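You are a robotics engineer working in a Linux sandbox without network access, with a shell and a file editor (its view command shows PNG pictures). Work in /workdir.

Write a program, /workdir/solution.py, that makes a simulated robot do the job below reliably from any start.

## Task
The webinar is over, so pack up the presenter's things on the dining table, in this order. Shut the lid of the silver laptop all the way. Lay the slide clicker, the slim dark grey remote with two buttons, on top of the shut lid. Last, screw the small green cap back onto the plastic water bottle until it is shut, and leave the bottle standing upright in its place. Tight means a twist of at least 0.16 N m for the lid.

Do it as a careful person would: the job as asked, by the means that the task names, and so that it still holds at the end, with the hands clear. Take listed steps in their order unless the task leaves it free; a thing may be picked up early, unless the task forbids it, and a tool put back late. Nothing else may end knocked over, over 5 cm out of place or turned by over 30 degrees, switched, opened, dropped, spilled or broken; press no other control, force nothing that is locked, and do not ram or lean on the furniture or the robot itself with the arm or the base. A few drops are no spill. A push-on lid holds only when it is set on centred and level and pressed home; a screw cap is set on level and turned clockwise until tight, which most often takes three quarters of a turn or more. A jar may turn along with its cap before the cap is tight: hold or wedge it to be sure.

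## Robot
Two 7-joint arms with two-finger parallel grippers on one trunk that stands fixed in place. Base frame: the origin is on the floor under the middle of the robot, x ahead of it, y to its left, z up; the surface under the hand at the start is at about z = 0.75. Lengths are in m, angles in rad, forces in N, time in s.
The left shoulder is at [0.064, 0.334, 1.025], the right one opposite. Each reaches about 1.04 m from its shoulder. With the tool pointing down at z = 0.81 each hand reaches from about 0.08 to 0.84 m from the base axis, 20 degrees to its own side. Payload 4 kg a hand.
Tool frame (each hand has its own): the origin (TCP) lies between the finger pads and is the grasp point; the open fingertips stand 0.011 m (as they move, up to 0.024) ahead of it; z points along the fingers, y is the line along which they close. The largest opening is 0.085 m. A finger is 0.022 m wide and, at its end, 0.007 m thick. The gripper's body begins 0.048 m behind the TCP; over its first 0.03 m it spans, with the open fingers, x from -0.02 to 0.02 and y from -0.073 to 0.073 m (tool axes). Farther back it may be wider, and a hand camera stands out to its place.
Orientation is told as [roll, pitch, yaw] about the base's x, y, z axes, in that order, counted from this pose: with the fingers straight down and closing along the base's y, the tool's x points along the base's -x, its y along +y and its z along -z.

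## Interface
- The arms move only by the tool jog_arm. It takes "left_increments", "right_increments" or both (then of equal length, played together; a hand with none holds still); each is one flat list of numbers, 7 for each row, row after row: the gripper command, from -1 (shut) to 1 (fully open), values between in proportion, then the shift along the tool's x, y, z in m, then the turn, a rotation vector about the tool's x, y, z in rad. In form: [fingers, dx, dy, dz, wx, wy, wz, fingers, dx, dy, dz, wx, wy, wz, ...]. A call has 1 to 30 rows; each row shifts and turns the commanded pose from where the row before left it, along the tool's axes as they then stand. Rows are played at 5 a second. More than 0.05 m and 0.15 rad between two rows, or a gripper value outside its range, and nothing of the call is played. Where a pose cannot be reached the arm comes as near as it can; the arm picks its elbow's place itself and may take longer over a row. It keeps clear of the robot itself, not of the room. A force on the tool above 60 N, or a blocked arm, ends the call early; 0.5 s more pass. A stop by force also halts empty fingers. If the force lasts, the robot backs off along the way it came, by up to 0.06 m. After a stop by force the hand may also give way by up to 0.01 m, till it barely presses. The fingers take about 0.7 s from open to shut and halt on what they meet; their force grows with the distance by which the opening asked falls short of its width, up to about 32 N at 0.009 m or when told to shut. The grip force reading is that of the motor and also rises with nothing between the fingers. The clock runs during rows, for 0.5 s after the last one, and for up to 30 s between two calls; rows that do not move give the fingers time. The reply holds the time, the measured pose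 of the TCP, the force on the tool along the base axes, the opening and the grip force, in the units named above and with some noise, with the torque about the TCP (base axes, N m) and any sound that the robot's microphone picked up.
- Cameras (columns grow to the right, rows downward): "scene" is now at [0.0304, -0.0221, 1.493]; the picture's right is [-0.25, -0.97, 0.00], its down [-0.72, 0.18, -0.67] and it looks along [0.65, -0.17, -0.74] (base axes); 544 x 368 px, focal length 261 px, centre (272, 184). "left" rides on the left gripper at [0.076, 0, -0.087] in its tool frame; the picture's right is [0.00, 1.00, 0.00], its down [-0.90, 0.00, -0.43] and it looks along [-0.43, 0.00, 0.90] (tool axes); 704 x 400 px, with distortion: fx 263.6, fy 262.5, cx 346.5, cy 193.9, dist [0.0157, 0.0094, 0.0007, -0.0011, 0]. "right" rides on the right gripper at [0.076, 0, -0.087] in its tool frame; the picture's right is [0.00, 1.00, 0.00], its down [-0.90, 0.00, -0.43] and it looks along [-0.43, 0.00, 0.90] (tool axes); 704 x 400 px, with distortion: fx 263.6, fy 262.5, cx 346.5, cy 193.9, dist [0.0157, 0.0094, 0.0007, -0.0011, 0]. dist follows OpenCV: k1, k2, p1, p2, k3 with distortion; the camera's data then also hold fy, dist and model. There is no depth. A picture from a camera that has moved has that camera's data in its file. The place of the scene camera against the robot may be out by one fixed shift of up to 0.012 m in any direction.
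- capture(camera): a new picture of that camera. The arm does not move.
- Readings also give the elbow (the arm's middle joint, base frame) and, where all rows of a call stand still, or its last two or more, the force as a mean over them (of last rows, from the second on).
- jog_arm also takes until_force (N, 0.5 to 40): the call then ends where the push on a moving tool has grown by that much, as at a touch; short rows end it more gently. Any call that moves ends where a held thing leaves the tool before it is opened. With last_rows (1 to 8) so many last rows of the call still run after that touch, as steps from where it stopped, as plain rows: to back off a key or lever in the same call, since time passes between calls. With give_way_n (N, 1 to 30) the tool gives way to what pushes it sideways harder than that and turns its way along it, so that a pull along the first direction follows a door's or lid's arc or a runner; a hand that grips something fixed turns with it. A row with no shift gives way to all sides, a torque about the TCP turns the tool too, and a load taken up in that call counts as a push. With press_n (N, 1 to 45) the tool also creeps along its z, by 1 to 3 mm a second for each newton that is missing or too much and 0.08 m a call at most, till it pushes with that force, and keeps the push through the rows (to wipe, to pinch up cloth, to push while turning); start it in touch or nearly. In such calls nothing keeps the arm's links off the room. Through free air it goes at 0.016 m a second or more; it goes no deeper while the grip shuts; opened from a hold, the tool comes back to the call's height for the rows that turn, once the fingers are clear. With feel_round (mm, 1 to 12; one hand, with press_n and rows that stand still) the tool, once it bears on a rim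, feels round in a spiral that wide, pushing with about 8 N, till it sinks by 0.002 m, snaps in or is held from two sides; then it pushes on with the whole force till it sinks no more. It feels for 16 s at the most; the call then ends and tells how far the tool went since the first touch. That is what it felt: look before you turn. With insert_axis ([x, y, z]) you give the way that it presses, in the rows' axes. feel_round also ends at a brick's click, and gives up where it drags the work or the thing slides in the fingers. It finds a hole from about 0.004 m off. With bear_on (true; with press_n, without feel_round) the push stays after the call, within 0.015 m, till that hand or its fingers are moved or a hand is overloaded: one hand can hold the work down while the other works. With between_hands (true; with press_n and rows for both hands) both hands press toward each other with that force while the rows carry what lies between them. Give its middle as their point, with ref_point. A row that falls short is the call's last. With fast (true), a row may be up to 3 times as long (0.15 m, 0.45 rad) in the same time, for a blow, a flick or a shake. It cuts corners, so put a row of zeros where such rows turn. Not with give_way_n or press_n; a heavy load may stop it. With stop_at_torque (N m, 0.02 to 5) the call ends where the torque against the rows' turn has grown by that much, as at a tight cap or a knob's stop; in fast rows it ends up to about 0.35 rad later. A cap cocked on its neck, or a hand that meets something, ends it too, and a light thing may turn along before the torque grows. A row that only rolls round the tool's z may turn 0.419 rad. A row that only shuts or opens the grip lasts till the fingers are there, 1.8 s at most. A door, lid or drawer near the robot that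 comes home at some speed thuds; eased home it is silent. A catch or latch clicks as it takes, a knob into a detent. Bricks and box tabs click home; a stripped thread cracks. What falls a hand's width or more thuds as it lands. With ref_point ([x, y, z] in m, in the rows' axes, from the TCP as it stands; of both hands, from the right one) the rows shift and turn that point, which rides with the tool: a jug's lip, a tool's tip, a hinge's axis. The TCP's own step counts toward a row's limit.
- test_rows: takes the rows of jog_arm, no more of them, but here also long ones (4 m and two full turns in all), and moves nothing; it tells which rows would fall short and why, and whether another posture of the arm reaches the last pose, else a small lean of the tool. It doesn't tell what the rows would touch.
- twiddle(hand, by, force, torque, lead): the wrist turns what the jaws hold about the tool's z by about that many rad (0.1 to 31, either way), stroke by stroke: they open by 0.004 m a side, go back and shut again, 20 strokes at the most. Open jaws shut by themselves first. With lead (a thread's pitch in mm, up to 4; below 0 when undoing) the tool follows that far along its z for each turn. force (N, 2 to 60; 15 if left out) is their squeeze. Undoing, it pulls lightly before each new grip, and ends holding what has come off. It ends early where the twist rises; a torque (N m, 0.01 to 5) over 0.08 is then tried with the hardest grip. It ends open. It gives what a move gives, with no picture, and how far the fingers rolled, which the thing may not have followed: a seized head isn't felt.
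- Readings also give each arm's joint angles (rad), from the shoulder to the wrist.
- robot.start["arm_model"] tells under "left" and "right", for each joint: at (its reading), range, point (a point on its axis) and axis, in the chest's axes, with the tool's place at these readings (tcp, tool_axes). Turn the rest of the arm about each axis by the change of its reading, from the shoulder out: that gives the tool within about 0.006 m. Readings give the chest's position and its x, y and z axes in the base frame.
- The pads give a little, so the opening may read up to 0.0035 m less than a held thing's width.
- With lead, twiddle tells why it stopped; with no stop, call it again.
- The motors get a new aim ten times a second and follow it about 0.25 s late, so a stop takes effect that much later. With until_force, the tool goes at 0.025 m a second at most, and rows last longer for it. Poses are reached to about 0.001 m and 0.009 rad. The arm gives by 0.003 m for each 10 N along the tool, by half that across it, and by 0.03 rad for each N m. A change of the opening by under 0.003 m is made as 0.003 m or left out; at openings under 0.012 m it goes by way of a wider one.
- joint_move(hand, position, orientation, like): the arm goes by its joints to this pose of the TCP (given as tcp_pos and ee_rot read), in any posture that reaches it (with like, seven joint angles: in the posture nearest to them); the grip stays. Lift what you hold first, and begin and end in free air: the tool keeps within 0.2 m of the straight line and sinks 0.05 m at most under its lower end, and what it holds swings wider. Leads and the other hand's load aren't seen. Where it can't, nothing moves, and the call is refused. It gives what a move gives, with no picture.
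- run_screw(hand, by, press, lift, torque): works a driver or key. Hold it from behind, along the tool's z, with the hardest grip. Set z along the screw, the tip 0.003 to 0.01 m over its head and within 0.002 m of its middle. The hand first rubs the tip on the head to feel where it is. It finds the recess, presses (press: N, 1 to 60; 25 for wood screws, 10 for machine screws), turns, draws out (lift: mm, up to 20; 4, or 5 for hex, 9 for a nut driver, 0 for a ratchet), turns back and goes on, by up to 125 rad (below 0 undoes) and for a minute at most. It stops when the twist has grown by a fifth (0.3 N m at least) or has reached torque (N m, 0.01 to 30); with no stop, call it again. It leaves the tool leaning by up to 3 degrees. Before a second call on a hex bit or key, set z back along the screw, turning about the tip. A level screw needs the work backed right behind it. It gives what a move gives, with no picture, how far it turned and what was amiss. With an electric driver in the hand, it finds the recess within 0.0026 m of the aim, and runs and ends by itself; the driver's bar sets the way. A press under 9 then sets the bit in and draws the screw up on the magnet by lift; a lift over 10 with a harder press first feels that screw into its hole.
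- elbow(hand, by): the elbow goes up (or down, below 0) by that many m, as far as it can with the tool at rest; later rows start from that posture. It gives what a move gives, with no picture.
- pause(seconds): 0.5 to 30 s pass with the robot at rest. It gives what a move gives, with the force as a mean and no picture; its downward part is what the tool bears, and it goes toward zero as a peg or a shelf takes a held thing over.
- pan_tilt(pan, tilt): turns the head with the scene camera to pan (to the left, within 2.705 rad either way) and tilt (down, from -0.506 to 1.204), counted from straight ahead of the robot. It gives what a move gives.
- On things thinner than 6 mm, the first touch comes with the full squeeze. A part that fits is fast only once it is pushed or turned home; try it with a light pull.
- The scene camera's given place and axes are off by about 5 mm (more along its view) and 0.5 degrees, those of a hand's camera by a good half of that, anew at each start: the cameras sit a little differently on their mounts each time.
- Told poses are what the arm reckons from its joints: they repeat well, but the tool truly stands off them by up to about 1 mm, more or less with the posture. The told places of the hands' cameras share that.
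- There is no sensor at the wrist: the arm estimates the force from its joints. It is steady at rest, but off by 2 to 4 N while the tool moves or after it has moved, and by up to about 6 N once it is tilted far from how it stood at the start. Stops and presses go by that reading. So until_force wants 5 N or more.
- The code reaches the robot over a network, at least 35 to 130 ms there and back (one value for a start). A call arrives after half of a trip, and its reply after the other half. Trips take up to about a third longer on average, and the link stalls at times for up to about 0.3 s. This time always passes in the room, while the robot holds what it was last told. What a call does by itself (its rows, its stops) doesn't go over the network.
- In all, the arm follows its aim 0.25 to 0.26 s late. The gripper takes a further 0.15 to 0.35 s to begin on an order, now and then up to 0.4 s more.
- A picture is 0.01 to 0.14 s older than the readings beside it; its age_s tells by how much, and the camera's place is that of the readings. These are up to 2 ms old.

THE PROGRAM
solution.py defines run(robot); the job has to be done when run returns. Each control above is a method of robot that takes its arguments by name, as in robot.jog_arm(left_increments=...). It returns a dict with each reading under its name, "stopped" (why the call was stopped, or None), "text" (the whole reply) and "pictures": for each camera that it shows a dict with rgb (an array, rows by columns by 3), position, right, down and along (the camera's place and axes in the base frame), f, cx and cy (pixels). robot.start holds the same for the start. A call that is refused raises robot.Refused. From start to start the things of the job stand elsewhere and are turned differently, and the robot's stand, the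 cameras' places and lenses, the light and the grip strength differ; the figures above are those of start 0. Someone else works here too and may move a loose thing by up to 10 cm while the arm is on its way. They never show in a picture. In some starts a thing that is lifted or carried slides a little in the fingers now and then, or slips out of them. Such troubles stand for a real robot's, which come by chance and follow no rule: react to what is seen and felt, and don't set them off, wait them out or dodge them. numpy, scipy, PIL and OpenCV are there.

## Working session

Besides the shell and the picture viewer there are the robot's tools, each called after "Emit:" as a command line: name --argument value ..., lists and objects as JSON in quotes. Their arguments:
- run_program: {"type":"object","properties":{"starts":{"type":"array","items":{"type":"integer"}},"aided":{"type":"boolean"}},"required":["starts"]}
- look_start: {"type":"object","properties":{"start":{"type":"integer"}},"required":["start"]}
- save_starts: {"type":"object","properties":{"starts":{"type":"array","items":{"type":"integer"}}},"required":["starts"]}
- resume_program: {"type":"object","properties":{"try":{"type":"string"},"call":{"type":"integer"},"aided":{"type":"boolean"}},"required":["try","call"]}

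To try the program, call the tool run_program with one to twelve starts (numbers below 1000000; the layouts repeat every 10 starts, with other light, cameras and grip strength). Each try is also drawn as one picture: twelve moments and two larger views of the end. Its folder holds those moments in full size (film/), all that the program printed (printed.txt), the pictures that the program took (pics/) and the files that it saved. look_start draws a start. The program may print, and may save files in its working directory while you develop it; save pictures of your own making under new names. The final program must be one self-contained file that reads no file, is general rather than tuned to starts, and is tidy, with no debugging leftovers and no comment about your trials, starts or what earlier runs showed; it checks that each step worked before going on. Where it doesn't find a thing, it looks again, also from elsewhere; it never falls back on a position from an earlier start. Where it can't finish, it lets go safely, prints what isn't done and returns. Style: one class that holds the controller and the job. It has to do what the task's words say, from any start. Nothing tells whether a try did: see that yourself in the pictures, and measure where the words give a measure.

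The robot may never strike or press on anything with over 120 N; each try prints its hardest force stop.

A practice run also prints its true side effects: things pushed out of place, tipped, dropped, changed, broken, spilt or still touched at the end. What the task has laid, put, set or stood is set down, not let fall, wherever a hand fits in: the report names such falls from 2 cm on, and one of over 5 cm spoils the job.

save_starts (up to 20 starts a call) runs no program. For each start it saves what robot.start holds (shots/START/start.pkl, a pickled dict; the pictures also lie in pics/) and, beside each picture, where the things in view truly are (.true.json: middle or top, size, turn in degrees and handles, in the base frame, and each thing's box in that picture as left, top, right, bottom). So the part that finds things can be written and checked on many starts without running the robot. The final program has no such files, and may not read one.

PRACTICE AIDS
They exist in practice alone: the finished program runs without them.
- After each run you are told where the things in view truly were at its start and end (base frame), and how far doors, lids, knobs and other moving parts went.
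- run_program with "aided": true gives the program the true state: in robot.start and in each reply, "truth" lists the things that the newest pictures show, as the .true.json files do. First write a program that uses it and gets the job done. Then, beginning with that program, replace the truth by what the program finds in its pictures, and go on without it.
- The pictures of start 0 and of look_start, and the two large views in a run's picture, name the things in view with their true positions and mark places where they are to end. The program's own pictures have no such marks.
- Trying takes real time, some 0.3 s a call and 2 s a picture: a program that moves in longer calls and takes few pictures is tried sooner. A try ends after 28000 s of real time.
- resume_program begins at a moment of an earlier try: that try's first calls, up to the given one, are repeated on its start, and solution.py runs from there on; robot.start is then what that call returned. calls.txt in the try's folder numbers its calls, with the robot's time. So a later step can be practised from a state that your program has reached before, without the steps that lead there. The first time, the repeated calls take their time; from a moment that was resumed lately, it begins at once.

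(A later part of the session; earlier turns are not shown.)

```bash
cd /workdir; sed -n 1,400p src/c_job.py
```

```text
# ---------------------------------------------------------------- the controller and the job

class Packer:
    """Drives the two arms through the job. A step that goes wrong raises RuntimeError and is tried again."""

    def __init__(self, robot):
        self.robot = robot
        self.now = robot.start
        self.asked_gap = {"left": MAX_GAP, "right": MAX_GAP}
        self.held = {"left": None, "right": None}
        self.table = TABLE
        self.near_side = WORK_AREA[0]
        self.where = {}
        self.lid_shut = False
        self.cap_tight = False
        self.grip_height = 0.0
        self.load = np.zeros((1, 4))
        self.cap_in_grip = None

    # ------------------------------------------------------------ moving

    def tool(self, hand):
        """The tool's place, its axes and the opening."""
        axes = Rotation.from_euler("xyz", self.now[f"{hand}_ee_rot"]).as_matrix() @ POINTING_DOWN
        return np.array(self.now[f"{hand}_tcp_pos"]), axes, self.now[f"{hand}_finger_gap"]

    def pose(self, hand):
        """The tool's pose, with the yaw counted the way the wrist is wound."""
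        place, axes, _ = self.tool(hand)
        aside = np.hypot(*axes[:2, 2])
        lean = axes[:2, 2] / max(aside, 1e-9) * np.arctan2(aside, -axes[2, 2])
        rolled = tool_axes(0.0, lean).T @ axes
        wrist = self.now[f"{hand}_joint angles"][6] * (1 if hand == "right" else -1)
        wound = heading(hand, place) + np.pi + wrist
        return make_pose(place, wound + wrap(-np.arctan2(rolled[1, 0], rolled[0, 0]) - wound), lean)

    def play(self, hand, steps, **options):
        """Play steps (shift and turn in the tool's axes); tell whether they were stopped."""
        command = 2 * self.asked_gap[hand] / MAX_GAP - 1
        for first in range(0, len(steps), 30):
            rows = [float(value) for step in steps[first:first + 30] for value in (command, *step)]
            self.now = self.robot.jog_arm(**{f"{hand}_increments": rows}, **options)
            self.check_grips()
            if self.now["stopped"] or "out of reach" in self.now["text"]:
                return bool(self.now["stopped"])
        return False

    def check_grips(self):
        for hand, name in self.held.items():
            if name and self.tool(hand)[2] < WIDTH[name] - 0.008:
                self.held[hand] = None
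                if name != "bottle":
                    del self.where[name]
                raise RuntimeError(f"the {name} slipped out of the fingers")

    def follow(self, hand, poses, step=0.04, turn=0.12, **options):
        """Go through the poses in straight lines. With a stop among the options, tell whether it came."""
        path = between([self.pose(hand), *poses], step, turn)
        axes = [tool_axes(pose[3], pose[4:]) for pose in path]
        steps = [(*(axes[k].T @ (path[k + 1] - path[k])[:3]), *Rotation.from_matrix(axes[k].T @ axes[k + 1]).as_rotvec())
                 for k in range(len(path) - 1)]
        stopped = self.play(hand, steps, **options)
        if stopped and options:
            return True
        miss = self.pose(hand) - path[-1]
        if np.linalg.norm(miss[:3]) > 0.012 or np.linalg.norm(miss[3:]) > 0.1:
            raise RuntimeError(f"the {hand} hand did not get there ({self.now['stopped'] or 'out of reach'})")
        return False

    def to_height(self, hand, z, step=0.02):
        """Go straight up or down, but no higher than the arm reaches."""
        pose = self.pose(hand)
        start, pose[2] = pose[2], z
        while pose[2] > start and not in_reach(hand, pose):
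            pose[2] -= 0.005
        self.follow(hand, [pose], step)

    def touch_down(self, hand, lowest, force=6.0, step=0.0025):
        """Go straight down till something is felt; give the TCP's height there, or None."""
        count = max(1, int(np.ceil((self.tool(hand)[0][2] - lowest) / step)))
        down = (*(self.tool(hand)[1].T @ (-step * UP)), 0, 0, 0)
        return self.tool(hand)[0][2] if self.play(hand, [down] * count, until_force=force) else None

    def fingers(self, hand, gap):
        self.asked_gap[hand] = gap
        self.play(hand, [np.zeros(6)])

    def grasp(self, hand, name):
        """Shut the fingers on a thing; the open bottle is squeezed no harder than it takes to hold it firmly."""
        for gap in WIDTH[name] - np.array([0.005, 0.008, 0.011]) if name == "bottle" else [0.0]:
            self.fingers(hand, gap)
            if self.now[f"{hand}_gripper_force"] > 10:
                break
        if abs(self.tool(hand)[2] - WIDTH[name] + 0.001) > 0.0035 or self.now[f"{hand}_gripper_force"] < 5:
            self.release(hand, name)
            raise RuntimeError(f"the fingers did not close squarely on the {name}")
        self.held[hand] = name

    def release(self, hand, name):
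        self.held[hand] = None
        self.fingers(hand, min(WIDTH[name] + FINGER_PLAY, MAX_GAP))

    def height(self, name):
        if name == "cap":
            return 2 * CAP_RADIUS if len(self.where[name]) == 3 else CAP_HEIGHT
        return CLICKER_HEIGHT

    def clearance(self, poses, balls, names):
        """For each pose, the least distance from balls that ride with the tool to the named things."""
        centres = np.array([pose[:3] + balls[:, :3] @ tool_axes(pose[3], pose[4:]).T for pose in poses])
        least = np.ones(len(poses))
        for name in set(names) & set(self.where):
            place = (*self.where[name], 0.0)
            if name == "bottle":
                blocks = [((0, 0), BOTTLE_RADIUS, 0.17), ((0, 0), 0.018, BOTTLE_HEIGHT + 0.005)]
            elif name == "laptop":
                blocks = [(LAPTOP_HALF, 0.0, SHUT_HEIGHT)]
            else:
                top = self.surface(place) - self.table + self.height(name)
                blocks = [(CLICKER_HALF, 0.0, top) if name == "clicker" else ((0, 0), CAP_RADIUS, top)]
            offset = centres - at_height(place, self.table)
            for half, rounding, top in blocks:
                u, v = (np.maximum(abs(offset @ flat(place[2] + k * np.pi / 2)) - half[k], 0) for k in (0, 1))
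                distance = np.hypot(np.maximum(np.hypot(u, v) - rounding, 0), np.maximum(offset[..., 2] - top, 0))
                least = np.minimum(least, (distance - balls[:, 3]).min(1))
        return least

    def travel(self, hand, goal):
        """Go to a pose by the shortest way that is in reach and gives the bottle a wide berth."""
        start = self.pose(hand)
        routes = [[goal]]
        for share in (0.0, 0.25, 0.5, 0.75, 1.0):
            for shift in ((-0.07, 0, 0), (-0.14, 0, 0), (0, 0.1, 0), (0, -0.1, 0), (-0.07, 0.07, 0), (0, 0, 0.08), (0, 0, 0.16)):
                routes.append([start + share * (goal - start) + make_pose(shift, 0.0), goal])
        top = max(start[2], goal[2], self.table + BOTTLE_HEIGHT + 0.06)
        routes.append([raised(start, top - start[2]), raised(goal, top - goal[2]), goal])
        balls = hand_balls(max(self.tool(hand)[2], self.asked_gap[hand]))
        if self.held[hand]:
            balls = np.vstack([balls, self.load])

        def room(route):
            return self.clearance(between([start, *route], 0.02, 0.2), balls, ["bottle"])

        def cost(route):
            path = between([start, *route], 0.02, 0.2)
            length = sum(np.linalg.norm((b - a)[:3]) for a, b in zip(path, path[1:]))
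            crowding = np.maximum(0.04 - room(route), 0)
            return length + 50 * crowding.max() + crowding.sum() + sum(not in_reach(hand, pose) for pose in path[1:])

        route = min(routes, key=cost) if np.linalg.norm(goal - start) > 0.02 else [goal]
        if room(route).min() < min(room(route)[0], 0.0) - 0.002:
            raise RuntimeError(f"the {hand} hand has no way round the bottle")
        self.follow(hand, route, step=0.025 if self.held[hand] else 0.04)

    def go_to(self, hand, post):
        self.travel(hand, swivelled(hand, post[:3], post[3]))

    def stand_aside(self, hand):
        if not self.held[hand]:
            self.asked_gap[hand] = MAX_GAP
        if np.linalg.norm(self.tool(hand)[0] - ASIDE[hand][:3]) > 0.02:
            self.go_to(hand, ASIDE[hand])

    # ------------------------------------------------------------ looking

    def look(self, camera):
        self.now = self.robot.pause(seconds=0.5)
        self.check_grips()
        return self.prepared(camera, self.robot.capture(camera=camera)["pictures"][camera])

    def prepared(self, camera, picture):
        if camera == "scene":
            return prepare(picture)
        return prepare(picture, self.tool(camera), self.held[camera] == "cap")

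    def over_laptop(self, place, margin=0.0):
        laptop = self.where["laptop"]
        offset = at_height(place, 0) - at_height(laptop, 0)
        return all(abs(offset @ flat(laptop[2] + k * np.pi / 2)) < LAPTOP_HALF[k] - margin for k in (0, 1))

    def surface(self, place):
        """The height of what a thing at this place lies on."""
        return self.table + SHUT_HEIGHT * (self.lid_shut and self.over_laptop(place))

    def spot(self, name, views, area=WORK_AREA):
        """Where the views, newest last, show a thing within area, or None."""
        view = views[-1]
        if name == "bottle":
            found = [match_bottle(views, self.table, area)]
        elif name == "neck":
            found = [match_ring(view, self.table, area)]
        elif name == "open laptop":
            found = [match_laptop(view, self.table + DECK_HEIGHT, area, shut=False)]
        elif name == "shut laptop":
            found = [match_laptop(view, self.table + SHUT_HEIGHT, area, shut=True)]
        else:
            found = []
            for rise, layers in ((0.0, ["blue"]), (SHUT_HEIGHT, ["blue", "dark"]))[:1 + self.lid_shut]:
                z = self.table + rise
                if name == "cap":
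                    fits = [match_cap(view, z, area)]
                else:
                    fits = [match_clicker(view, z + CLICKER_HEIGHT, area, layer) for layer in layers]
                found += [fit for fit in fits if fit[0] is not None and abs(self.surface(fit[0]) - z) < 0.01]
        place, score = max(found, key=lambda fit: fit[1], default=(None, 0.0))
        return place if score > LEAST_LIKENESS[name] else None

    def search(self, name, hands, views=()):
        """Find a thing in the views at hand, or else by looking from one place after another."""
        views = list(views)
        for count in range(len(views), 0, -1):
            place = self.spot(name, views[:count])
            if place is not None:
                return place
        for hand in hands:
            self.stand_aside(OTHER[hand])
            for post in LOOKOUTS[hand]:
                self.go_to(hand, post)
                views.append(self.look(hand))
                place = self.spot(name, views)
                if place is not None:
                    return place
        for hand in SHOULDER:
            self.stand_aside(hand)
        for pan in (0.0, -0.5, 0.5):
            self.now = self.robot.pan_tilt(pan=pan, tilt=0.85)
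            views.append(self.look("scene"))
            place = self.spot(name, views)
            if place is not None:
                return place
        raise RuntimeError(f"the {name} is not to be seen")

    def survey(self):
        views = {camera: [self.prepared(camera, picture)] for camera, picture in self.robot.start["pictures"].items()}
        for hand in ("right", "left"):
            self.to_height(hand, max(self.tool(hand)[0][2], self.table + 0.4))
            self.go_to(hand, LOOKOUTS[hand][0])
            views[hand].append(self.look(hand))
        self.where["bottle"] = self.search("bottle", ("right", "left"), views["scene"] + views["left"] + views["right"])
        self.where["laptop"] = self.search("open laptop", ("left", "right"), views["left"])
        for name in ("clicker", "cap"):
            self.where[name] = self.search(name, ("right", "left"), views["left"] + views["right"])
        self.near_side = min(place[0] for place in self.where.values()) + 0.02

    # ------------------------------------------------------------ the laptop

    def lid_path(self, laptop, along):
        """Poses for the shut fingers from behind the lid, opened its widest, round to nearly shut."""
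        front = flat(laptop[2] - np.pi / 2)
        hinge = at_height(laptop, self.table + HINGE_HEIGHT) - HINGE_BACK * front + along * flat(laptop[2])
        finger = tips_ahead(0.0) * UP - FINGER_WIDTH / 2 * front
        arc = [hinge + finger + (LID_LENGTH - 0.035) * (np.cos(a) * front + np.sin(a) * UP)
               + LID_THICKNESS * (np.cos(a) * UP - np.sin(a) * front) for a in np.radians([*range(90, 5, -5), 6, 4])]
        behind = arc[0] + (LID_LENGTH * np.cos(LID_WIDEST) - 0.02) * front
        swivels = [(laptop[2] + turn - heading("left", arc[8])) % (2 * np.pi) for turn in (-np.pi / 2, np.pi / 2)]
        yaw = heading("left", arc[8]) + next(s for s in swivels if 0.8 < s < 5.5)
        return [make_pose(place, yaw) for place in (behind + 0.08 * UP, behind, *arc)]

    def shut_laptop(self):
        laptop = self.where["laptop"]
        near_end = np.sign((SHOULDER["left"] - at_height(laptop, 0)) @ flat(laptop[2]))
        paths = [self.lid_path(laptop, near_end * along) for along in (0.08, 0.1, 0.12, 0.14, 0.05, 0.0)]
        paths = [path for path in paths if all(in_reach("left", pose) for pose in path)]
        if not paths:
            raise RuntimeError("the laptop's lid is out of reach")
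        above, behind, *arc = max(paths, key=lambda path: min(0.04, *self.clearance(path[:6], hand_balls(0.0), ["bottle"])))
        self.asked_gap["left"] = 0.0
        self.follow("left", [raised(above, 0.04 * in_reach("left", raised(above, 0.04))), above])
        if self.follow("left", [behind], step=0.005, until_force=8.0):
            self.to_height("left", above[2])
            self.where["laptop"] = self.search("open laptop", ("left", "right"))
            raise RuntimeError("the fingers met something behind the lid")
        self.follow("left", arc, step=0.02)
        shut_at = self.table + SHUT_HEIGHT + tips_ahead(0.0)
        touched = self.touch_down("left", shut_at - 0.012, force=8.0, step=0.002)
        if touched is not None and touched > shut_at + 0.0015:
            touched = self.touch_down("left", shut_at - 0.012, force=14.0, step=0.002)
        self.to_height("left", shut_at + 0.06)
        self.asked_gap["left"] = MAX_GAP
        over = at_height(laptop, self.table + 0.33) - 0.17 * flat(heading("left", laptop))
        self.follow("left", [swivelled("left", over, 0.7)])
        seen = self.spot("shut laptop", [self.look("left")], around(laptop, 0.12))
        if touched is None or abs(touched - shut_at) > 0.004 or seen is None:
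            self.where["laptop"] = laptop if seen is not None else self.search("open laptop", ("left", "right"))
            raise RuntimeError("the lid is not shut")
        self.where["laptop"] = np.array([*seen[:2], laptop[2] + wrap(seen[2] - laptop[2], np.pi)])
        self.lid_shut = True

    # ------------------------------------------------------------ picking up and setting down

    def plan_grasp(self, hand, name, upright, least_room):
        """The pose on the surface under a thing from which the fingers take it with the most room, or None.

        An upright grasp is one to work on with; at the cap it needs room to swivel as well.
        """
        place, now = self.where[name], self.pose(hand)
        balls = hand_balls(WIDTH[name] + FINGER_PLAY)
        if len(place) == 3:
            swivels, sweep = [(place[2] + turn - heading(hand, place)) % (2 * np.pi) for turn in (0, np.pi)], (0.0,)
        else:
            swivels, sweep = np.arange(2.2 if upright else 0.7, 5.8, 0.25), (0.0, 0.8, 1.6) if upright else (0.0,)
        shifts = (0.0, -0.012, 0.012, -0.024, 0.024, -0.036, 0.036) if name == "clicker" else (0.0,)
        options = []
        for swivel, tilt, shift in product(swivels, GRASP_TILTS[:1] if upright else GRASP_TILTS, shifts):
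            yaw = heading(hand, place) + swivel
            spot = at_height(place, self.table) + shift * flat(yaw)
            on_lid = self.over_laptop(spot, 0.005)
            pose = grip_pose(spot + on_lid * SHUT_HEIGHT * UP, yaw, tilt, WIDTH[name])
            if 0.5 + abs(tilt) / 2 < swivel < 5.8 - abs(tilt) / 2 and in_reach(hand, pose) and in_reach(hand, raised(pose, 0.1)):
                others = {"bottle", "cap", "clicker", "laptop"} - {name, "laptop" if on_lid else name}
                room = self.clearance([pose - make_pose((0, 0, 0), turn) for turn in sweep], balls, others).min()
                effort = 0.1 * abs(shift) + 0.004 * abs(tilt) + 0.001 * np.linalg.norm((pose - now)[3:])
                if room > least_room:
                    options.append((min(room, 0.02) + 0.01 * on_lid - effort, pose))
        return max(options, key=lambda option: option[0], default=(0.0, None))[1]

    def look_again(self, hand, name):
        """Note where a thing is now and tell how far that is from where it was; None if it is not seen."""
        old = self.where[name]
        new = self.spot(name, [self.look(hand)], around(old, 0.13))
        if new is None:
            return None
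        self.where[name] = new
        if len(new) != len(old):
            return max(apart(old, new), 0.01)
        return apart(old, new) + (0.05 * abs(wrap(new[2] - old[2], np.pi)) if len(new) == 3 else 0.0)

    def pick(self, hand, name, upright):
        """Take a thing from above, after a far and a close look. Tell whether there was reach and room for it.

        Where the close look fails, a second far look that shows the thing at rest stands in for it.
        """
        looks, unseen_close, least_room = 0, False, 0.01 if upright else 0.002
        for _ in range(14):
            if name not in self.where:
                self.where[name] = self.search(name, (hand, OTHER[hand]), [self.look(hand)])
            grasp = self.plan_grasp(hand, name, upright, least_room)
            if grasp is None:
                return False
            self.stand_aside(OTHER[hand])
            self.asked_gap[hand] = WIDTH[name] + FINGER_PLAY
            self.travel(hand, raised(grasp, self.height(name) + 0.012 if looks else 0.1))
            if looks == 2:
                if self.take(hand, name):
                    return True
                least_room += 0.005
            moved = self.look_again(hand, name) if looks < 2 else None
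            if moved is not None and moved < (0.008 if looks or unseen_close else 0.025):
                looks += 1 + unseen_close
                continue
            if moved is None and not looks:
                del self.where[name]
            self.to_height(hand, grasp[2] + 0.1)
            looks, unseen_close = 0, moved is None and looks == 1
        raise RuntimeError(f"the fingers found no way round the {name}")

    def take(self, hand, name):
        """Lower the open fingers astride a thing and close them on it. Tell whether they got down to the surface."""
        place, tilt, expected = self.where[name], tilt_of(self.pose(hand)), self.surface(self.pose(hand))
        depth = tip_depth(self.asked_gap[hand], tilt)
        touched = self.touch_down(hand, expected + depth - 0.008)
        if touched is None or touched - depth > expected + 0.006:
            return False
        surface = touched - depth
        self.to_height(hand, surface + tip_depth(WIDTH[name], tilt) + 0.003)
        self.grasp(hand, name)
        tcp, axes, _ = self.tool(hand)
        self.grip_height = tcp[2] - surface
        centre = at_height(place, surface + self.height(name) / 2) - tcp
        lengthwise = (0.0, -0.037, 0.037) if name == "clicker" else (0.0,)
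        self.load = np.array([(*(centre + u * flat(self.pose(hand)[3])) @ axes * (1, 0, 1), 0.018) for u in lengthwise])
        return True

    def put(self, hand, place):
        """Lower what is held till it rests on the surface at a place, and let go of it."""
        name = self.held[hand]
        rest = self.surface(place) + self.grip_height
        touched = self.touch_down(hand, rest - 0.01)
        if touched is not None and touched > rest + 0.004:
            touched = self.touch_down(hand, rest - 0.01, force=12.0)
        if touched is None:
            raise RuntimeError(f"the {name} met nothing to lie on")
        self.release(hand, name)
        tcp, axes, _ = self.tool(hand)
        self.where[name] = np.array([*(tcp + axes @ self.load[0, :3])[:2], self.pose(hand)[3]])[:len(self.where[name])]

    def set_down(self, hand, place, yaw):
        """Carry what is held low over the table to a place, at the tilt it was taken with, and put it there."""
        low = max(self.table + 0.046, self.surface(place) + 0.023, self.surface(self.pose(hand)) + 0.033) + self.grip_height
        if self.tool(hand)[0][2] < low:
            self.to_height(hand, low, step=0.012)
        self.travel(hand, make_pose(at_height(place, low), yaw, tilt_of(self.pose(hand)) * flat(yaw)[:2]))
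        self.put(hand, place)

    def free_place(self, hand, tilts=(), swivels=(1.6, 2.0, 2.4, 3.1, 3.9, 4.3, 4.7)):
        """The nearest place on the bare table with reach and room for both hands, and a yaw that suits these tilts."""
        now = self.pose(hand)
        others = {"bottle", "cap", "clicker", "laptop"} - {self.held[hand]}
        balls = hand_balls(MAX_GAP)
        options = []
```

```bash
cd /workdir; sed -n 400,900p src/c_job.py
```

```text
        options = []
        for x, y in product(self.near_side + np.arange(0, 0.16, 0.03), np.arange(-0.34, -0.03, 0.03)):
            spot = np.array([x, y, self.table])
            if self.over_laptop(spot, -0.09) or not all(in_reach(h, make_pose(spot + 0.14 * UP, 0)) for h in SHOULDER):
                continue
            all_round = self.clearance([grip_pose(spot, yaw, 0.0, MAX_GAP) for yaw in np.arange(0, 6.2, 0.8)], balls, others)
            for yaw in heading(hand, spot) + np.array(swivels):
                poses = [grip_pose(spot, yaw, tilt, MAX_GAP) for tilt in (tilt_of(now), *tilts)]
                if all(in_reach(hand, pose) and in_reach(hand, raised(pose, 0.05)) for pose in poses):
                    room = min(0.04, *all_round, *self.clearance(poses, balls, others))
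                    options.append((room - 0.02 * apart(spot, now) - 0.001 * abs(yaw - now[3]), spot, yaw))
        merit, spot, yaw = max(options, key=lambda option: option[0], default=(-1.0, None, None))
        if merit < 0.0:
            raise RuntimeError("there is no free place on the table")
        return spot, yaw

    def rise(self, hand):
        self.to_height(hand, self.tool(hand)[0][2] + 0.1)

    def fetch(self, hand, name):
        """Get a thing into this hand, upright. Where reach or room is short, either hand first moves it to a free place."""
        for _ in range(3):
            if self.pick(hand, name, upright=True):
                return
            mover = next((h for h in (hand, OTHER[hand]) if self.pick(h, name, upright=False)), None)
            if mover is not None:
                self.set_down(mover, *self.free_place(mover))
                self.rise(mover)
                continue
            if name == "clicker":
                self.drag_clicker()
            del self.where[name]
        raise RuntimeError(f"neither hand can get at the {name}")

    # ------------------------------------------------------------ the clicker

    def drag_clicker(self):
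        """Draw the clicker away from the laptop's edge, with the shut fingertips on the end that has no buttons."""
        place = self.where["clicker"]
        tail = at_height(place, self.table + CLICKER_HEIGHT + tips_ahead(0.0)) - 0.035 * flat(place[2])
        across = flat(place[2] + np.pi / 2)
        away = make_pose(0.04 * across * np.sign(across[:2] @ (place - self.where["laptop"])[:2]), 0.0)
        gap = WIDTH["clicker"] + FINGER_PLAY
        for hand, turn in product(SHOULDER, (0, np.pi)):
            swivel = (place[2] + turn - heading(hand, tail)) % (2 * np.pi)
            start = swivelled(hand, tail, swivel)
            room = self.clearance([start, start + away], hand_balls(gap), ["bottle"]).min()
            if room < 0.005 or not 0.6 < swivel < 5.7 or not in_reach(hand, raised(start, 0.08)):
                continue
            self.stand_aside(OTHER[hand])
            self.asked_gap[hand] = gap
            self.travel(hand, raised(start, 0.08))
            moved = self.look_again(hand, "clicker")
            if moved is not None and moved < 0.008:
                self.fingers(hand, 0.0)
                self.follow(hand, [raised(start, 0.02)], step=0.02)
                if self.touch_down(hand, start[2] - 0.008) is not None:
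                    self.follow(hand, [self.pose(hand) + away], step=0.004, press_n=6.0)
                self.rise(hand)
                self.fingers(hand, gap)
            return

    def lay_clicker(self):
        """Carry the clicker low and end first over the hinge, and lay it as near the lid's middle as the arm reaches."""
        self.fetch("left", "clicker")
        laptop = self.where["laptop"]
        place = at_height(laptop, self.table + 0.17)
        while not in_reach("left", make_pose(place, 0)) and self.over_laptop(place, 0.06):
            place -= 0.005 * flat(heading("left", laptop))
        swivel = np.clip(self.pose("left")[3] - heading("left", self.pose("left")), 2.15, 4.15)
        yaw = heading("left", place) + swivel
        self.set_down("left", place, yaw + wrap(laptop[2] + np.pi / 2 - yaw, np.pi))
        self.rise("left")
        if self.look_again("left", "clicker") is None or not self.over_laptop(self.where["clicker"], 0.04):
            raise RuntimeError("the clicker does not lie on the lid")

    # ------------------------------------------------------------ the bottle

    def cap_centre(self):
        return self.tool("right")[0] - (self.grip_height - CAP_HEIGHT / 2) * UP

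    def turn_cap(self):
        """Take the held cap to a free place and roll it on by quarter turns, setting it down after each, till it lies flat."""
        self.set_down("right", *self.free_place("right", QUARTER_TURN, (1.6, 2.0, 2.4, 3.9, 4.3, 4.7)))
        yaw = self.pose("right")[3]
        for _ in range(2):
            spot = at_height(self.where["cap"], self.table)
            before, after = (grip_pose(spot, yaw, tilt, WIDTH["cap"]) for tilt in QUARTER_TURN)
            self.follow("right", [raised(self.pose("right"), 0.008), raised(before, 0.01)])
            if not self.take("right", "cap"):
                raise RuntimeError("the fingers did not get round the cap")
            self.follow("right", [raised(before, 0.018), raised(after, 0.018)])
            self.grip_height = after[2] - self.table + 0.003
            self.put("right", spot)
            if self.look_again("right", "cap") is None or len(self.where["cap"]) == 2:
                break
        self.rise("right")

    def take_cap(self):
        """Pick the cap up, open side down and centred on the wrist's axis by gripping it from two sides in turn."""
        for _ in range(4):
            self.fetch("right", "cap")
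            if len(self.where["cap"]) == 3:
                self.turn_cap()
                continue
            self.release("right", "cap")
            self.follow("right", [self.pose("right") - make_pose((0, 0, 0), np.pi / 2)], turn=0.14)
            self.grasp("right", "cap")
            self.load[0, :2] = 0.0
            view, centre = self.look("right"), self.cap_centre()
            place, score = match_cap(view, centre[2] - CAP_HEIGHT / 2, around(centre, 0.012))
            if score < 0.5 or len(place) == 3:
                raise RuntimeError("the cap is not to be seen level in the fingers")
            if cap_hollowness(view, at_height(place, centre[2] + CAP_HEIGHT / 2)) < 0.33:
                self.cap_in_grip = cap_edges(view, centre)
                self.to_height("right", self.tool("right")[0][2] + 0.04, step=0.012)
                return
            self.turn_cap()
        raise RuntimeError("the cap will not lie with its open side down")

    def see_neck(self, reach):
        """The neck's place as the right camera sees it from over the bottle, or None."""
        view = self.look("right")
        if abs(cap_edges(view, self.cap_centre()) - self.cap_in_grip).min() > 2:
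            raise RuntimeError("the cap has slid in the fingers")
        return self.spot("neck", [view], around(self.where["bottle"], reach))

    def hover_pose(self, swivel):
        """Over the neck, but a little back, so that the cap does not hide it from the camera."""
        z = self.table + BOTTLE_HEIGHT + self.grip_height + 0.028
        pose = swivelled("right", at_height(self.where["bottle"], z), swivel)
        return pose + make_pose(0.01 * flat(pose[3]), 0)

    def hover_over_neck(self):
        """Bring the cap over the neck and give the camera's error there, from two opposite views."""
        for _ in range(3):
            necks = []
            for swivel in (5.7 - np.pi, 5.7):
                hover = self.hover_pose(swivel)
                if not in_reach("right", hover):
                    raise RuntimeError("the bottle's neck is out of reach")
                self.travel("right", hover)
                neck = self.see_neck(0.025)
                if neck is None:
                    break
                necks.append(neck)
            if len(necks) == 2 and apart(*necks) < 0.016:
                self.where["bottle"] = (necks[0] + necks[1]) / 2
                return (necks[1] - necks[0]) / 2
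            self.where["bottle"] = self.search("bottle", ("right", "left"))
        raise RuntimeError("the bottle's neck is not to be seen")

    def hold_bottle(self, camera_error):
        """Take the bottle from the side with the left hand while the right camera keeps an eye on it."""
        bottle = at_height(self.where["bottle"], self.table + 0.09)
        for turn in (0.0, -0.3, 0.3, -0.6, 0.6):
            way = heading("left", bottle) + turn
            grip = make_pose(bottle, way + np.pi, flat(way)[:2] * (np.pi / 2 - 0.2))
            back = make_pose(-tool_axes(grip[3], grip[4:])[:, 2], 0)
            if in_reach("left", grip) and in_reach("left", grip + 0.15 * back):
                break
        else:
            return
        self.asked_gap["left"] = MAX_GAP
        self.follow("left", [raised(grip + 0.15 * back, 0.07), grip + 0.15 * back])
        for distance in (0.065, 0.0):
            self.follow("left", [grip + distance * back], step=0.015)
            neck = self.see_neck(0.012)
            if neck is None or apart(neck - camera_error, bottle) > 0.004:
                raise RuntimeError("the bottle has moved")
        self.grasp("left", "bottle")

    def seat_cap(self, camera_error):
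        """Set the cap level over the neck, down to where the thread begins."""
        on_rim = self.table + BOTTLE_HEIGHT + self.grip_height
        neck = self.see_neck(0.012)
        if neck is None:
            raise RuntimeError("the bottle's neck is not to be seen")
        self.where["bottle"] = neck - camera_error
        ready = make_pose(at_height(self.where["bottle"], on_rim + 0.005), self.pose("right")[3])
        for _ in range(3):
            self.follow("right", [ready], step=0.01)
            if apart(self.pose("right"), ready) < 0.0005:
                break
        if self.touch_down("right", on_rim - 0.014, step=0.0015) is None:
            raise RuntimeError("the cap did not meet the neck")
        for search in ({}, {"feel_round": 5.0}):
            if self.tool("right")[0][2] > on_rim - 0.004:
                self.play("right", [np.zeros(6)] * 8, press_n=8.0, **search)
        if self.tool("right")[0][2] > on_rim - 0.004:
            raise RuntimeError("the cap did not go over the neck")

    def twist(self):
        return self.now["right_wrist_torque"][2]

    def screw_cap(self):
        """Turn the cap clockwise, gripping anew where the wrist runs out, till it has run down and is tight."""
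        seated = self.tool("right")[0][2]
        free_running = []
        turned = 0.0
        while turned < 16:
            before = self.pose("right")
            left = before[3] - heading("right", before) - 0.45
            if left < 0.15:
                self.release("right", "cap")
                self.follow("right", [before + make_pose((0, 0, 0), 3.0)], turn=0.14)
                self.grasp("right", "cap")
                continue
            step, count = (0.15, 8) if turned < 3.3 else (0.06, 12)
            stopped = self.play("right", [(0, 0, 0, 0, 0, step)] * min(count, int(left / step)), press_n=6.0, stop_at_torque=0.3)
            turned += max(before[3] - self.pose("right")[3], 0.05)
            if not stopped and turned < 4:
                free_running.append(self.twist())
                continue
            zero = np.median(free_running) if free_running else 0.0
            for _ in range(6 if stopped else 0):
                self.play("right", [(0, 0, 0, 0, 0, 0.05)])
                turned += 0.05
                if self.twist() - zero > TIGHT_TWIST:
                    break
            if self.twist() - zero > TIGHT_TWIST:
                if seated - self.tool("right")[0][2] > 0.0015 and turned > 2.5:
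                    print(f"The cap is tight after {turned / (2 * np.pi):.2f} turns, at {self.twist() - zero:.2f} N m.")
                    self.cap_tight = True
                    return
                self.play("right", [(0, 0, 0, 0, 0, -0.1)] * int(turned / 0.1), press_n=3.0)
                raise RuntimeError("the cap jammed before it had run down")
        raise RuntimeError("the cap does not get tight")

    def leave_bottle(self):
        """Open the left hand, draw it straight back if it is by the bottle, and take it away."""
        pose = self.pose("left")
        if tilt_of(pose) < -1.0:
            self.release("left", "bottle")
            distance = max(0.15 - apart(pose, self.where["bottle"]), 0.0)
            pose = pose - make_pose(distance * self.tool("left")[1][:, 2], 0)
            self.follow("left", [pose], step=0.015)
            self.follow("left", [raised(pose, 0.07), swivelled("left", ASIDE["left"][:3], np.pi)])
        self.stand_aside("left")

    def close_bottle(self):
        if not self.cap_tight:
            self.take_cap()
            camera_error = self.hover_over_neck()
            self.hold_bottle(camera_error)
            self.seat_cap(camera_error)
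            self.screw_cap()
        self.release("right", "cap")
        self.to_height("right", self.table + BOTTLE_HEIGHT + 0.08)
        self.leave_bottle()
        bottle = self.where["bottle"]
        cap, score = match_cap(self.look("right"), self.table + BOTTLE_HEIGHT - 0.0095, around(bottle, 0.05))
        if score < 0.6 or apart(cap, bottle) > 0.02:
            raise RuntimeError("the capped bottle is not to be seen standing in its place")

    # ------------------------------------------------------------ the whole job

    def let_go(self):
        """Lift the hands off the bottle, and set down on the bare table what they hold."""
        pose = self.pose("right")
        if "bottle" in self.where and apart(pose, self.where["bottle"]) < 0.03:
            if self.cap_tight:
                self.release("right", "cap")
            self.to_height("right", self.table + BOTTLE_HEIGHT + 0.06, step=0.008)
        if tilt_of(self.pose("left")) < -1.0:
            self.leave_bottle()
        for hand, name in self.held.items():
            if name:
                self.set_down(hand, *self.free_place(hand))
            if self.tool(hand)[0][2] < self.table + 0.12:
                self.rise(hand)

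    def attempt(self, step, tries):
        for _ in range(tries):
            try:
                step()
                return True
            except (RuntimeError, self.robot.Refused) as trouble:
                print(f"Trouble: {trouble}.")
            for _ in range(2):
                try:
                    self.let_go()
                    break
                except (RuntimeError, self.robot.Refused) as trouble:
                    print(f"Trouble in letting go: {trouble}.")
        return False

    def run(self):
        steps = [("finding the things", self.survey, 2),
                 ("shutting the laptop", self.shut_laptop, 3),
                 ("laying the clicker on the lid", self.lay_clicker, 12),
                 ("screwing the cap onto the bottle", self.close_bottle, 12)]
        for index, (_, step, tries) in enumerate(steps):
            if not self.attempt(step, tries):
                print("Not done: " + "; ".join(what for what, _, _ in steps[index:]) + ".")
                break
        else:
            print("The laptop is shut, the clicker lies on it and the bottle is closed.")
        for hand in SHOULDER:
            self.attempt(lambda: self.stand_aside(hand), 2)


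def run(robot):
    Packer(robot).run()
```

```bash
cd /workdir; cat dev/wrap.py; cat dev/build.sh; cat dev/x_curve.py; cat dev/x_tight.py; cat dev/x_drop.py; cat dev/t19.py; cat dev/brief.py
```

```text
import pickle as _pk, time as _tm, sys as _sys
np.set_printoptions(precision=4, suppress=True, linewidth=200)
import builtins as _bi
def print(*a):
    with open('log.txt','a') as f: _bi.print(*a,file=f)
    if str(a[0]).startswith(('Trouble','The ','Not ','===')): _bi.print(*a)
class _Log:
    def __init__(s, robot):
        s.r=robot; s.Refused=robot.Refused; s.shots=[]; s.n=0; s.truth={}
        s.start=robot.start if 'left_tcp_pos' in robot.start else robot.pause(seconds=0.5)
        s.last=s.start; s.note(robot.start)
        for cam,c in robot.start.get('pictures',{}).items(): s.keep(cam,c,'start')
    def note(s,r):
        if 'left_tcp_pos' in r: s.last=r
        for x in r.get('truth') or []:
            if 'key' in x['name']: continue
            old=s.truth.get(x['name']); s.truth[x['name']]=x
    def keep(s,cam,c,tag):
        c=dict(c); c.update(tag=tag,cam=cam,truth=dict(s.truth),call=s.n,read={k:v for k,v in s.last.items() if k.startswith(('left_','right_','time'))})
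        s.shots.append(c)
    def __getattr__(s,name):
        def f(**kw):
            who=[];fr=_sys._getframe(1)
            while fr and len(who)<6:
                if fr.f_code.co_name not in ('play','follow','attempt','run','look','<lambda>','<module>','_run_code','_run_module_code','run_path','_run_module_as_main'): who.append(fr.f_code.co_name)
                fr=fr.f_back
            r=getattr(s.r,name)(**kw); s.n+=1; s.note(r)
            if name=='capture':
                s.keep(kw['camera'],r['pictures'][kw['camera']],who[0]); print(f"#{s.n} pic{len(s.shots)-1} {kw['camera']} {'<'.join(who[:2])}",*[f"{k[:1]}={v['centre']},{v.get('yaw')},{v.get('tilt')}" for k,v in s.truth.items() if k in('lid','slide clicker','water bottle')], s.last.get(kw['camera']+'_tcp_pos'))
            elif 'left_tcp_pos' in r and name!='pause':
                h='right' if 'right_increments' in kw else 'left'
                ex=[l[:150].replace('the force on the tool changed by as much as was asked','FORCE').split('; the commanded pose')[0] for l in r['text'].split('\n') if not l.startswith(('left_','right_','chest','head','time_s','truth')) and 'joints allow' not in l]
                print(f"#{s.n} t={r['time_s']:.1f} {h[0]} {'<'.join(who[:2])}",r[h+'_tcp_pos'],r[h+'_ee_rot'],'F',r[h+'_contact_force'],'Tz',r[h+'_wrist_torque'][2],'g',r[h+'_finger_gap'],r[h+'_gripper_force'],*ex)
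            return r
        return f
def _logged(fn):
    def g(*a,**k):
        t=_tm.process_time(); out=fn(*a,**k); print('     ',fn.__name__,out[0],round(out[1],3),f'{_tm.process_time()-t:.1f}s'); return out
    return g
match_laptop,match_clicker,match_cap,match_bottle,match_ring=map(_logged,(match_laptop,match_clicker,match_cap,match_bottle,match_ring))
_hollow=cap_hollowness
def cap_hollowness(*a):
    r=_hollow(*a); print('      hollow',r>0.33,round(r,2)); return r
def _main(log): Packer(log).run()
def run(robot):
    log=_Log(robot)
    try: _main(log)
    finally: _pk.dump(log.shots,open('shots.pkl','wb'))
#!/bin/bash
cd /workdir
cat src/a_head.py src/b_see.py src/c_job.py > solution.py
if [ "$1" = dev ]; then cat dev/wrap.py $2 >> solution.py; fi
python3 -m py_compile solution.py && rm -rf __pycache__; date
def _screw(self):
    log=self.robot
    def rd(tag,t):
        a=self.now['right_wrist_torque'][2]; self.now=log.pause(seconds=0.5); n=self.now
        print('CURVE',tag,round(t,3),a,n['right_wrist_torque'][2],-n['left_wrist_torque'][2],n['right_tcp_pos'][2],n['left_gripper_force'],n['left_finger_gap'],self.asked_gap['left'],*n['left_contact_force'])
    y0=self.pose('right')[3]; T=lambda: y0-self.pose('right')[3]
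    rd('seat',0)
    for k in range(4):
        self.play('right',[(0,0,0,0,0,0.15)]*7,press_n=6.0); rd('run',T())
    for k in range(20):
        self.play('right',[(0,0,0,0,0,0.05)]); rd('fine',T())
        if T()>4.6:
            log.capture(camera='right'); print('YAW',log.truth['lid']['yaw'],log.truth['water bottle']['yaw'])
        if T()>5.05: break
    self.release('right','cap'); rd('free',T())
    self.cap_tight=True
Packer.screw_cap=_screw
def _main(log):
    P=Packer(log); P.survey(); P.shut_laptop(); P.attempt(P.lay_clicker,6); P.attempt(P.close_bottle,6)
def _main(log):
    P=Packer(log)
    P.asked_gap['right']=0.0; P.held['right']='cap'
    def show():
        first=P.now['right_wrist_torque']; P.now=log.pause(seconds=0.5)
        print('===',P.now['right_tcp_pos'][2],P.now['right_ee_rot'][2],'T',first[2],P.now['right_wrist_torque'][2],'left',P.now['left_wrist_torque'][2],P.now['right_joint angles'][6],'F',P.now['right_contact_force'])
    show()
    for k in range(14):
        P.play('right',[(0,0,0,0,0,0.03)]); show()
        if P.now['right_wrist_torque'][2]>0.95: break
    log.capture(camera='right'); t=log.truth; print('===',t['lid']['centre'],t['lid']['yaw'],t['water bottle']['yaw'])
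def _main(log):
    P=Packer(log)
    P.where={k:np.array(v) for k,v in WHERE.items()}
    P.lid_shut=True; P.near_side=min(v[0] for v in WHERE.values())+0.02
    for f in SHARES:
        if not P.attempt(P.take_cap,3): print("=== FAILED"); return
        print("=== taken; drop at",f)
        a=P.pose('right'); b=P.hover_pose(5.7-np.pi)
        path=between([a,b],0.025,0.12); n=max(2,int(f*(len(path)-1)))
        path=path[:n+1]; axes=[tool_axes(p[3],p[4:]) for p in path]
        rows=[]
        for k in range(n):
            rows+=[-1.0 if k<n-3 else 0.3,*(axes[k].T@(path[k+1]-path[k])[:3]),*Rotation.from_matrix(axes[k].T@axes[k+1]).as_rotvec()]
        if P.clearance(path,np.vstack([hand_balls(0.055),P.load]),['bottle']).min()<0.01:
            P.travel('right',b); P.held['right']=None; P.fingers('right',0.055)
        else:
            P.now=log.jog_arm(right_increments=[float(x) for x in rows]); P.held['right']=None; P.asked_gap['right']=0.055
        del P.where['cap']; P.let_go()
    print("=== last",P.attempt(P.take_cap,3)); P.let_go()
WHERE={'laptop':[0.715,0.193,2.635],'bottle':[0.665,-0.183],'clicker':[0.706,0.192,1.06],'cap':[0.45,-0.1]}
SHARES=[0.6,0.9,0.45,0.75,1.0,0.3]
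import sys,pickle,glob; sys.path.insert(0,'/workdir')
import numpy as np, solution as S
from scipy.spatial.transform import Rotation
np.set_printoptions(precision=3,suppress=True)
def view(c):
    if c['cam']=='scene': return S.prepare(c)
    r=c['read'];h=c['cam']
    return S.prepare(c,(np.array(r[h+'_tcp_pos']),Rotation.from_euler('xyz',r[h+'_ee_rot']).as_matrix()@S.POINTING_DOWN,r[h+'_finger_gap']))
if __name__=='__main__':
  for a in sys.argv[1:]:
    run,ids=a.split(':'); sh=pickle.load(open(f'/workdir/runs/{run}/shots.pkl','rb'))
    for i in map(int,ids.split(',')):
        c=sh[i]; v=view(c); t=c['truth']['slide clicker']; p=np.array(t['centre'])
        z=0.773 if p[2]>0.778 else 0.75
        out=[]
        for layer in ['blue']+['dark']*(z>0.76):
            q,s=S.match_clicker_on_side(v,z,S.around(p,0.12),layer); q2,s2=S.match_clicker(v,z+0.018,S.around(p,0.12),layer)
            ac=S.flat(q[2]+np.pi/2); sd=np.sign(ac@(v['position']-S.at_height(q,0)))
            b=S.buttons_score(v,S.at_height(q,z+0.017)+0.009*sd*ac,S.flat(q[2]))
            out+=[layer,'side %.2f err'%s,(q[:2]-p[:2])*1000,'%.0f'%np.degrees(S.wrap(q[2]-np.radians(t['yaw']),np.pi)),'flat %.2f btn %.2f off %.2f'%(s2,b,ac@(v['position']-S.at_height(q,0)))]
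        print(run,i,c['tag'],'tilt',t.get('tilt'),*out)
import sys,re
# usage: brief.py run [letter]  -- events and changes of one thing's true pose
k=sys.argv[2] if len(sys.argv)>2 else 's'; last=None; n=0; best=[]
for l in open(f'/workdir/runs/{sys.argv[1]}/log.txt'):
    l=l.rstrip()
    if l.startswith(('===','Trouble','The ','Not ','Traceback')) or 'Error' in l: print(l[:150], f'[{n} looks]'); n=0
    m=re.match(r'(#\d+) (pic\d+) \w+ (\S+).* '+k+r'=(\[[^\]]*\]\S*)',l)
    if m:
        n+=1
        if m[4]!=last: print('  ',m[1],m[2],m[3],m[4]); last=m[4]
```

```bash
cd /workdir; ls runs | tail -30; for d in runs/036* runs/035*; do echo $d; grep -h "===" $d/printed.txt | head -70; done 2>/dev/null | head -230
```

```text
029_start33
029_start34
029_start35
029_start36
029_start37
029_start38
029_start39
030_start37
031_start37
032_start1049
032_start1153
032_start1255
032_start140
032_start241
032_start342
032_start443
032_start544
032_start645
032_start746
032_start847
032_start948
033_start443
034_start544
035_start544
036_start26
036_start30
036_start31
036_start33
036_start35
036_start37
runs/036_start26
runs/036_start30
runs/036_start31
runs/036_start33
runs/036_start35
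runs/036_start37
runs/035_start544
=== 0.9782 1.265 T 0.47 0.23 left -0.22 -1.618 F [-0.5, 0.2, 1.9]
=== 0.9781 1.237 T 0.08 0.21 left -0.33 -1.642 F [-0.8, 1.1, 0.8]
=== 0.9781 1.202 T 0.16 0.09 left -0.27 -1.679 F [-0.8, 1.1, 1.7]
=== 0.9782 1.18 T 0.14 0.04 left -0.28 -1.696 F [-0.4, 1.6, 2.6]
=== 0.9781 1.144 T 0.21 0.14 left -0.32 -1.73 F [0.2, 0.6, 1.2]
=== 0.9781 1.115 T 0.17 0.07 left -0.36 -1.763 F [-0.6, 0.0, 1.1]
=== 0.9781 1.08 T 0.32 0.18 left -0.32 -1.796 F [1.7, -1.6, 1.8]
=== 0.9779 1.054 T 0.26 0.24 left -0.38 -1.824 F [0.0, -1.0, 1.8]
=== 0.9781 1.025 T 0.31 0.27 left -0.38 -1.854 F [-1.0, -0.5, 0.6]
=== 0.978 1.002 T 0.55 0.53 left -0.71 -1.873 F [-0.2, -1.6, 0.7]
=== 0.9782 0.967 T 0.65 0.6 left -0.9 -1.904 F [-0.1, -2.0, 1.0]
=== 0.9783 0.934 T 0.81 0.78 left -0.92 -1.934 F [-1.1, -0.4, 1.2]
=== 0.9783 0.902 T 0.65 0.64 left -0.84 -1.967 F [0.4, -0.8, 1.1]
=== 0.9784 0.878 T 0.56 0.52 left -0.8 -1.993 F [0.8, 0.4, 0.8]
=== 0.9785 0.845 T 0.49 0.45 left -0.79 -2.026 F [2.1, -0.4, -0.3]
=== [0.667, -0.24, 0.96] 58.0 53.0
```

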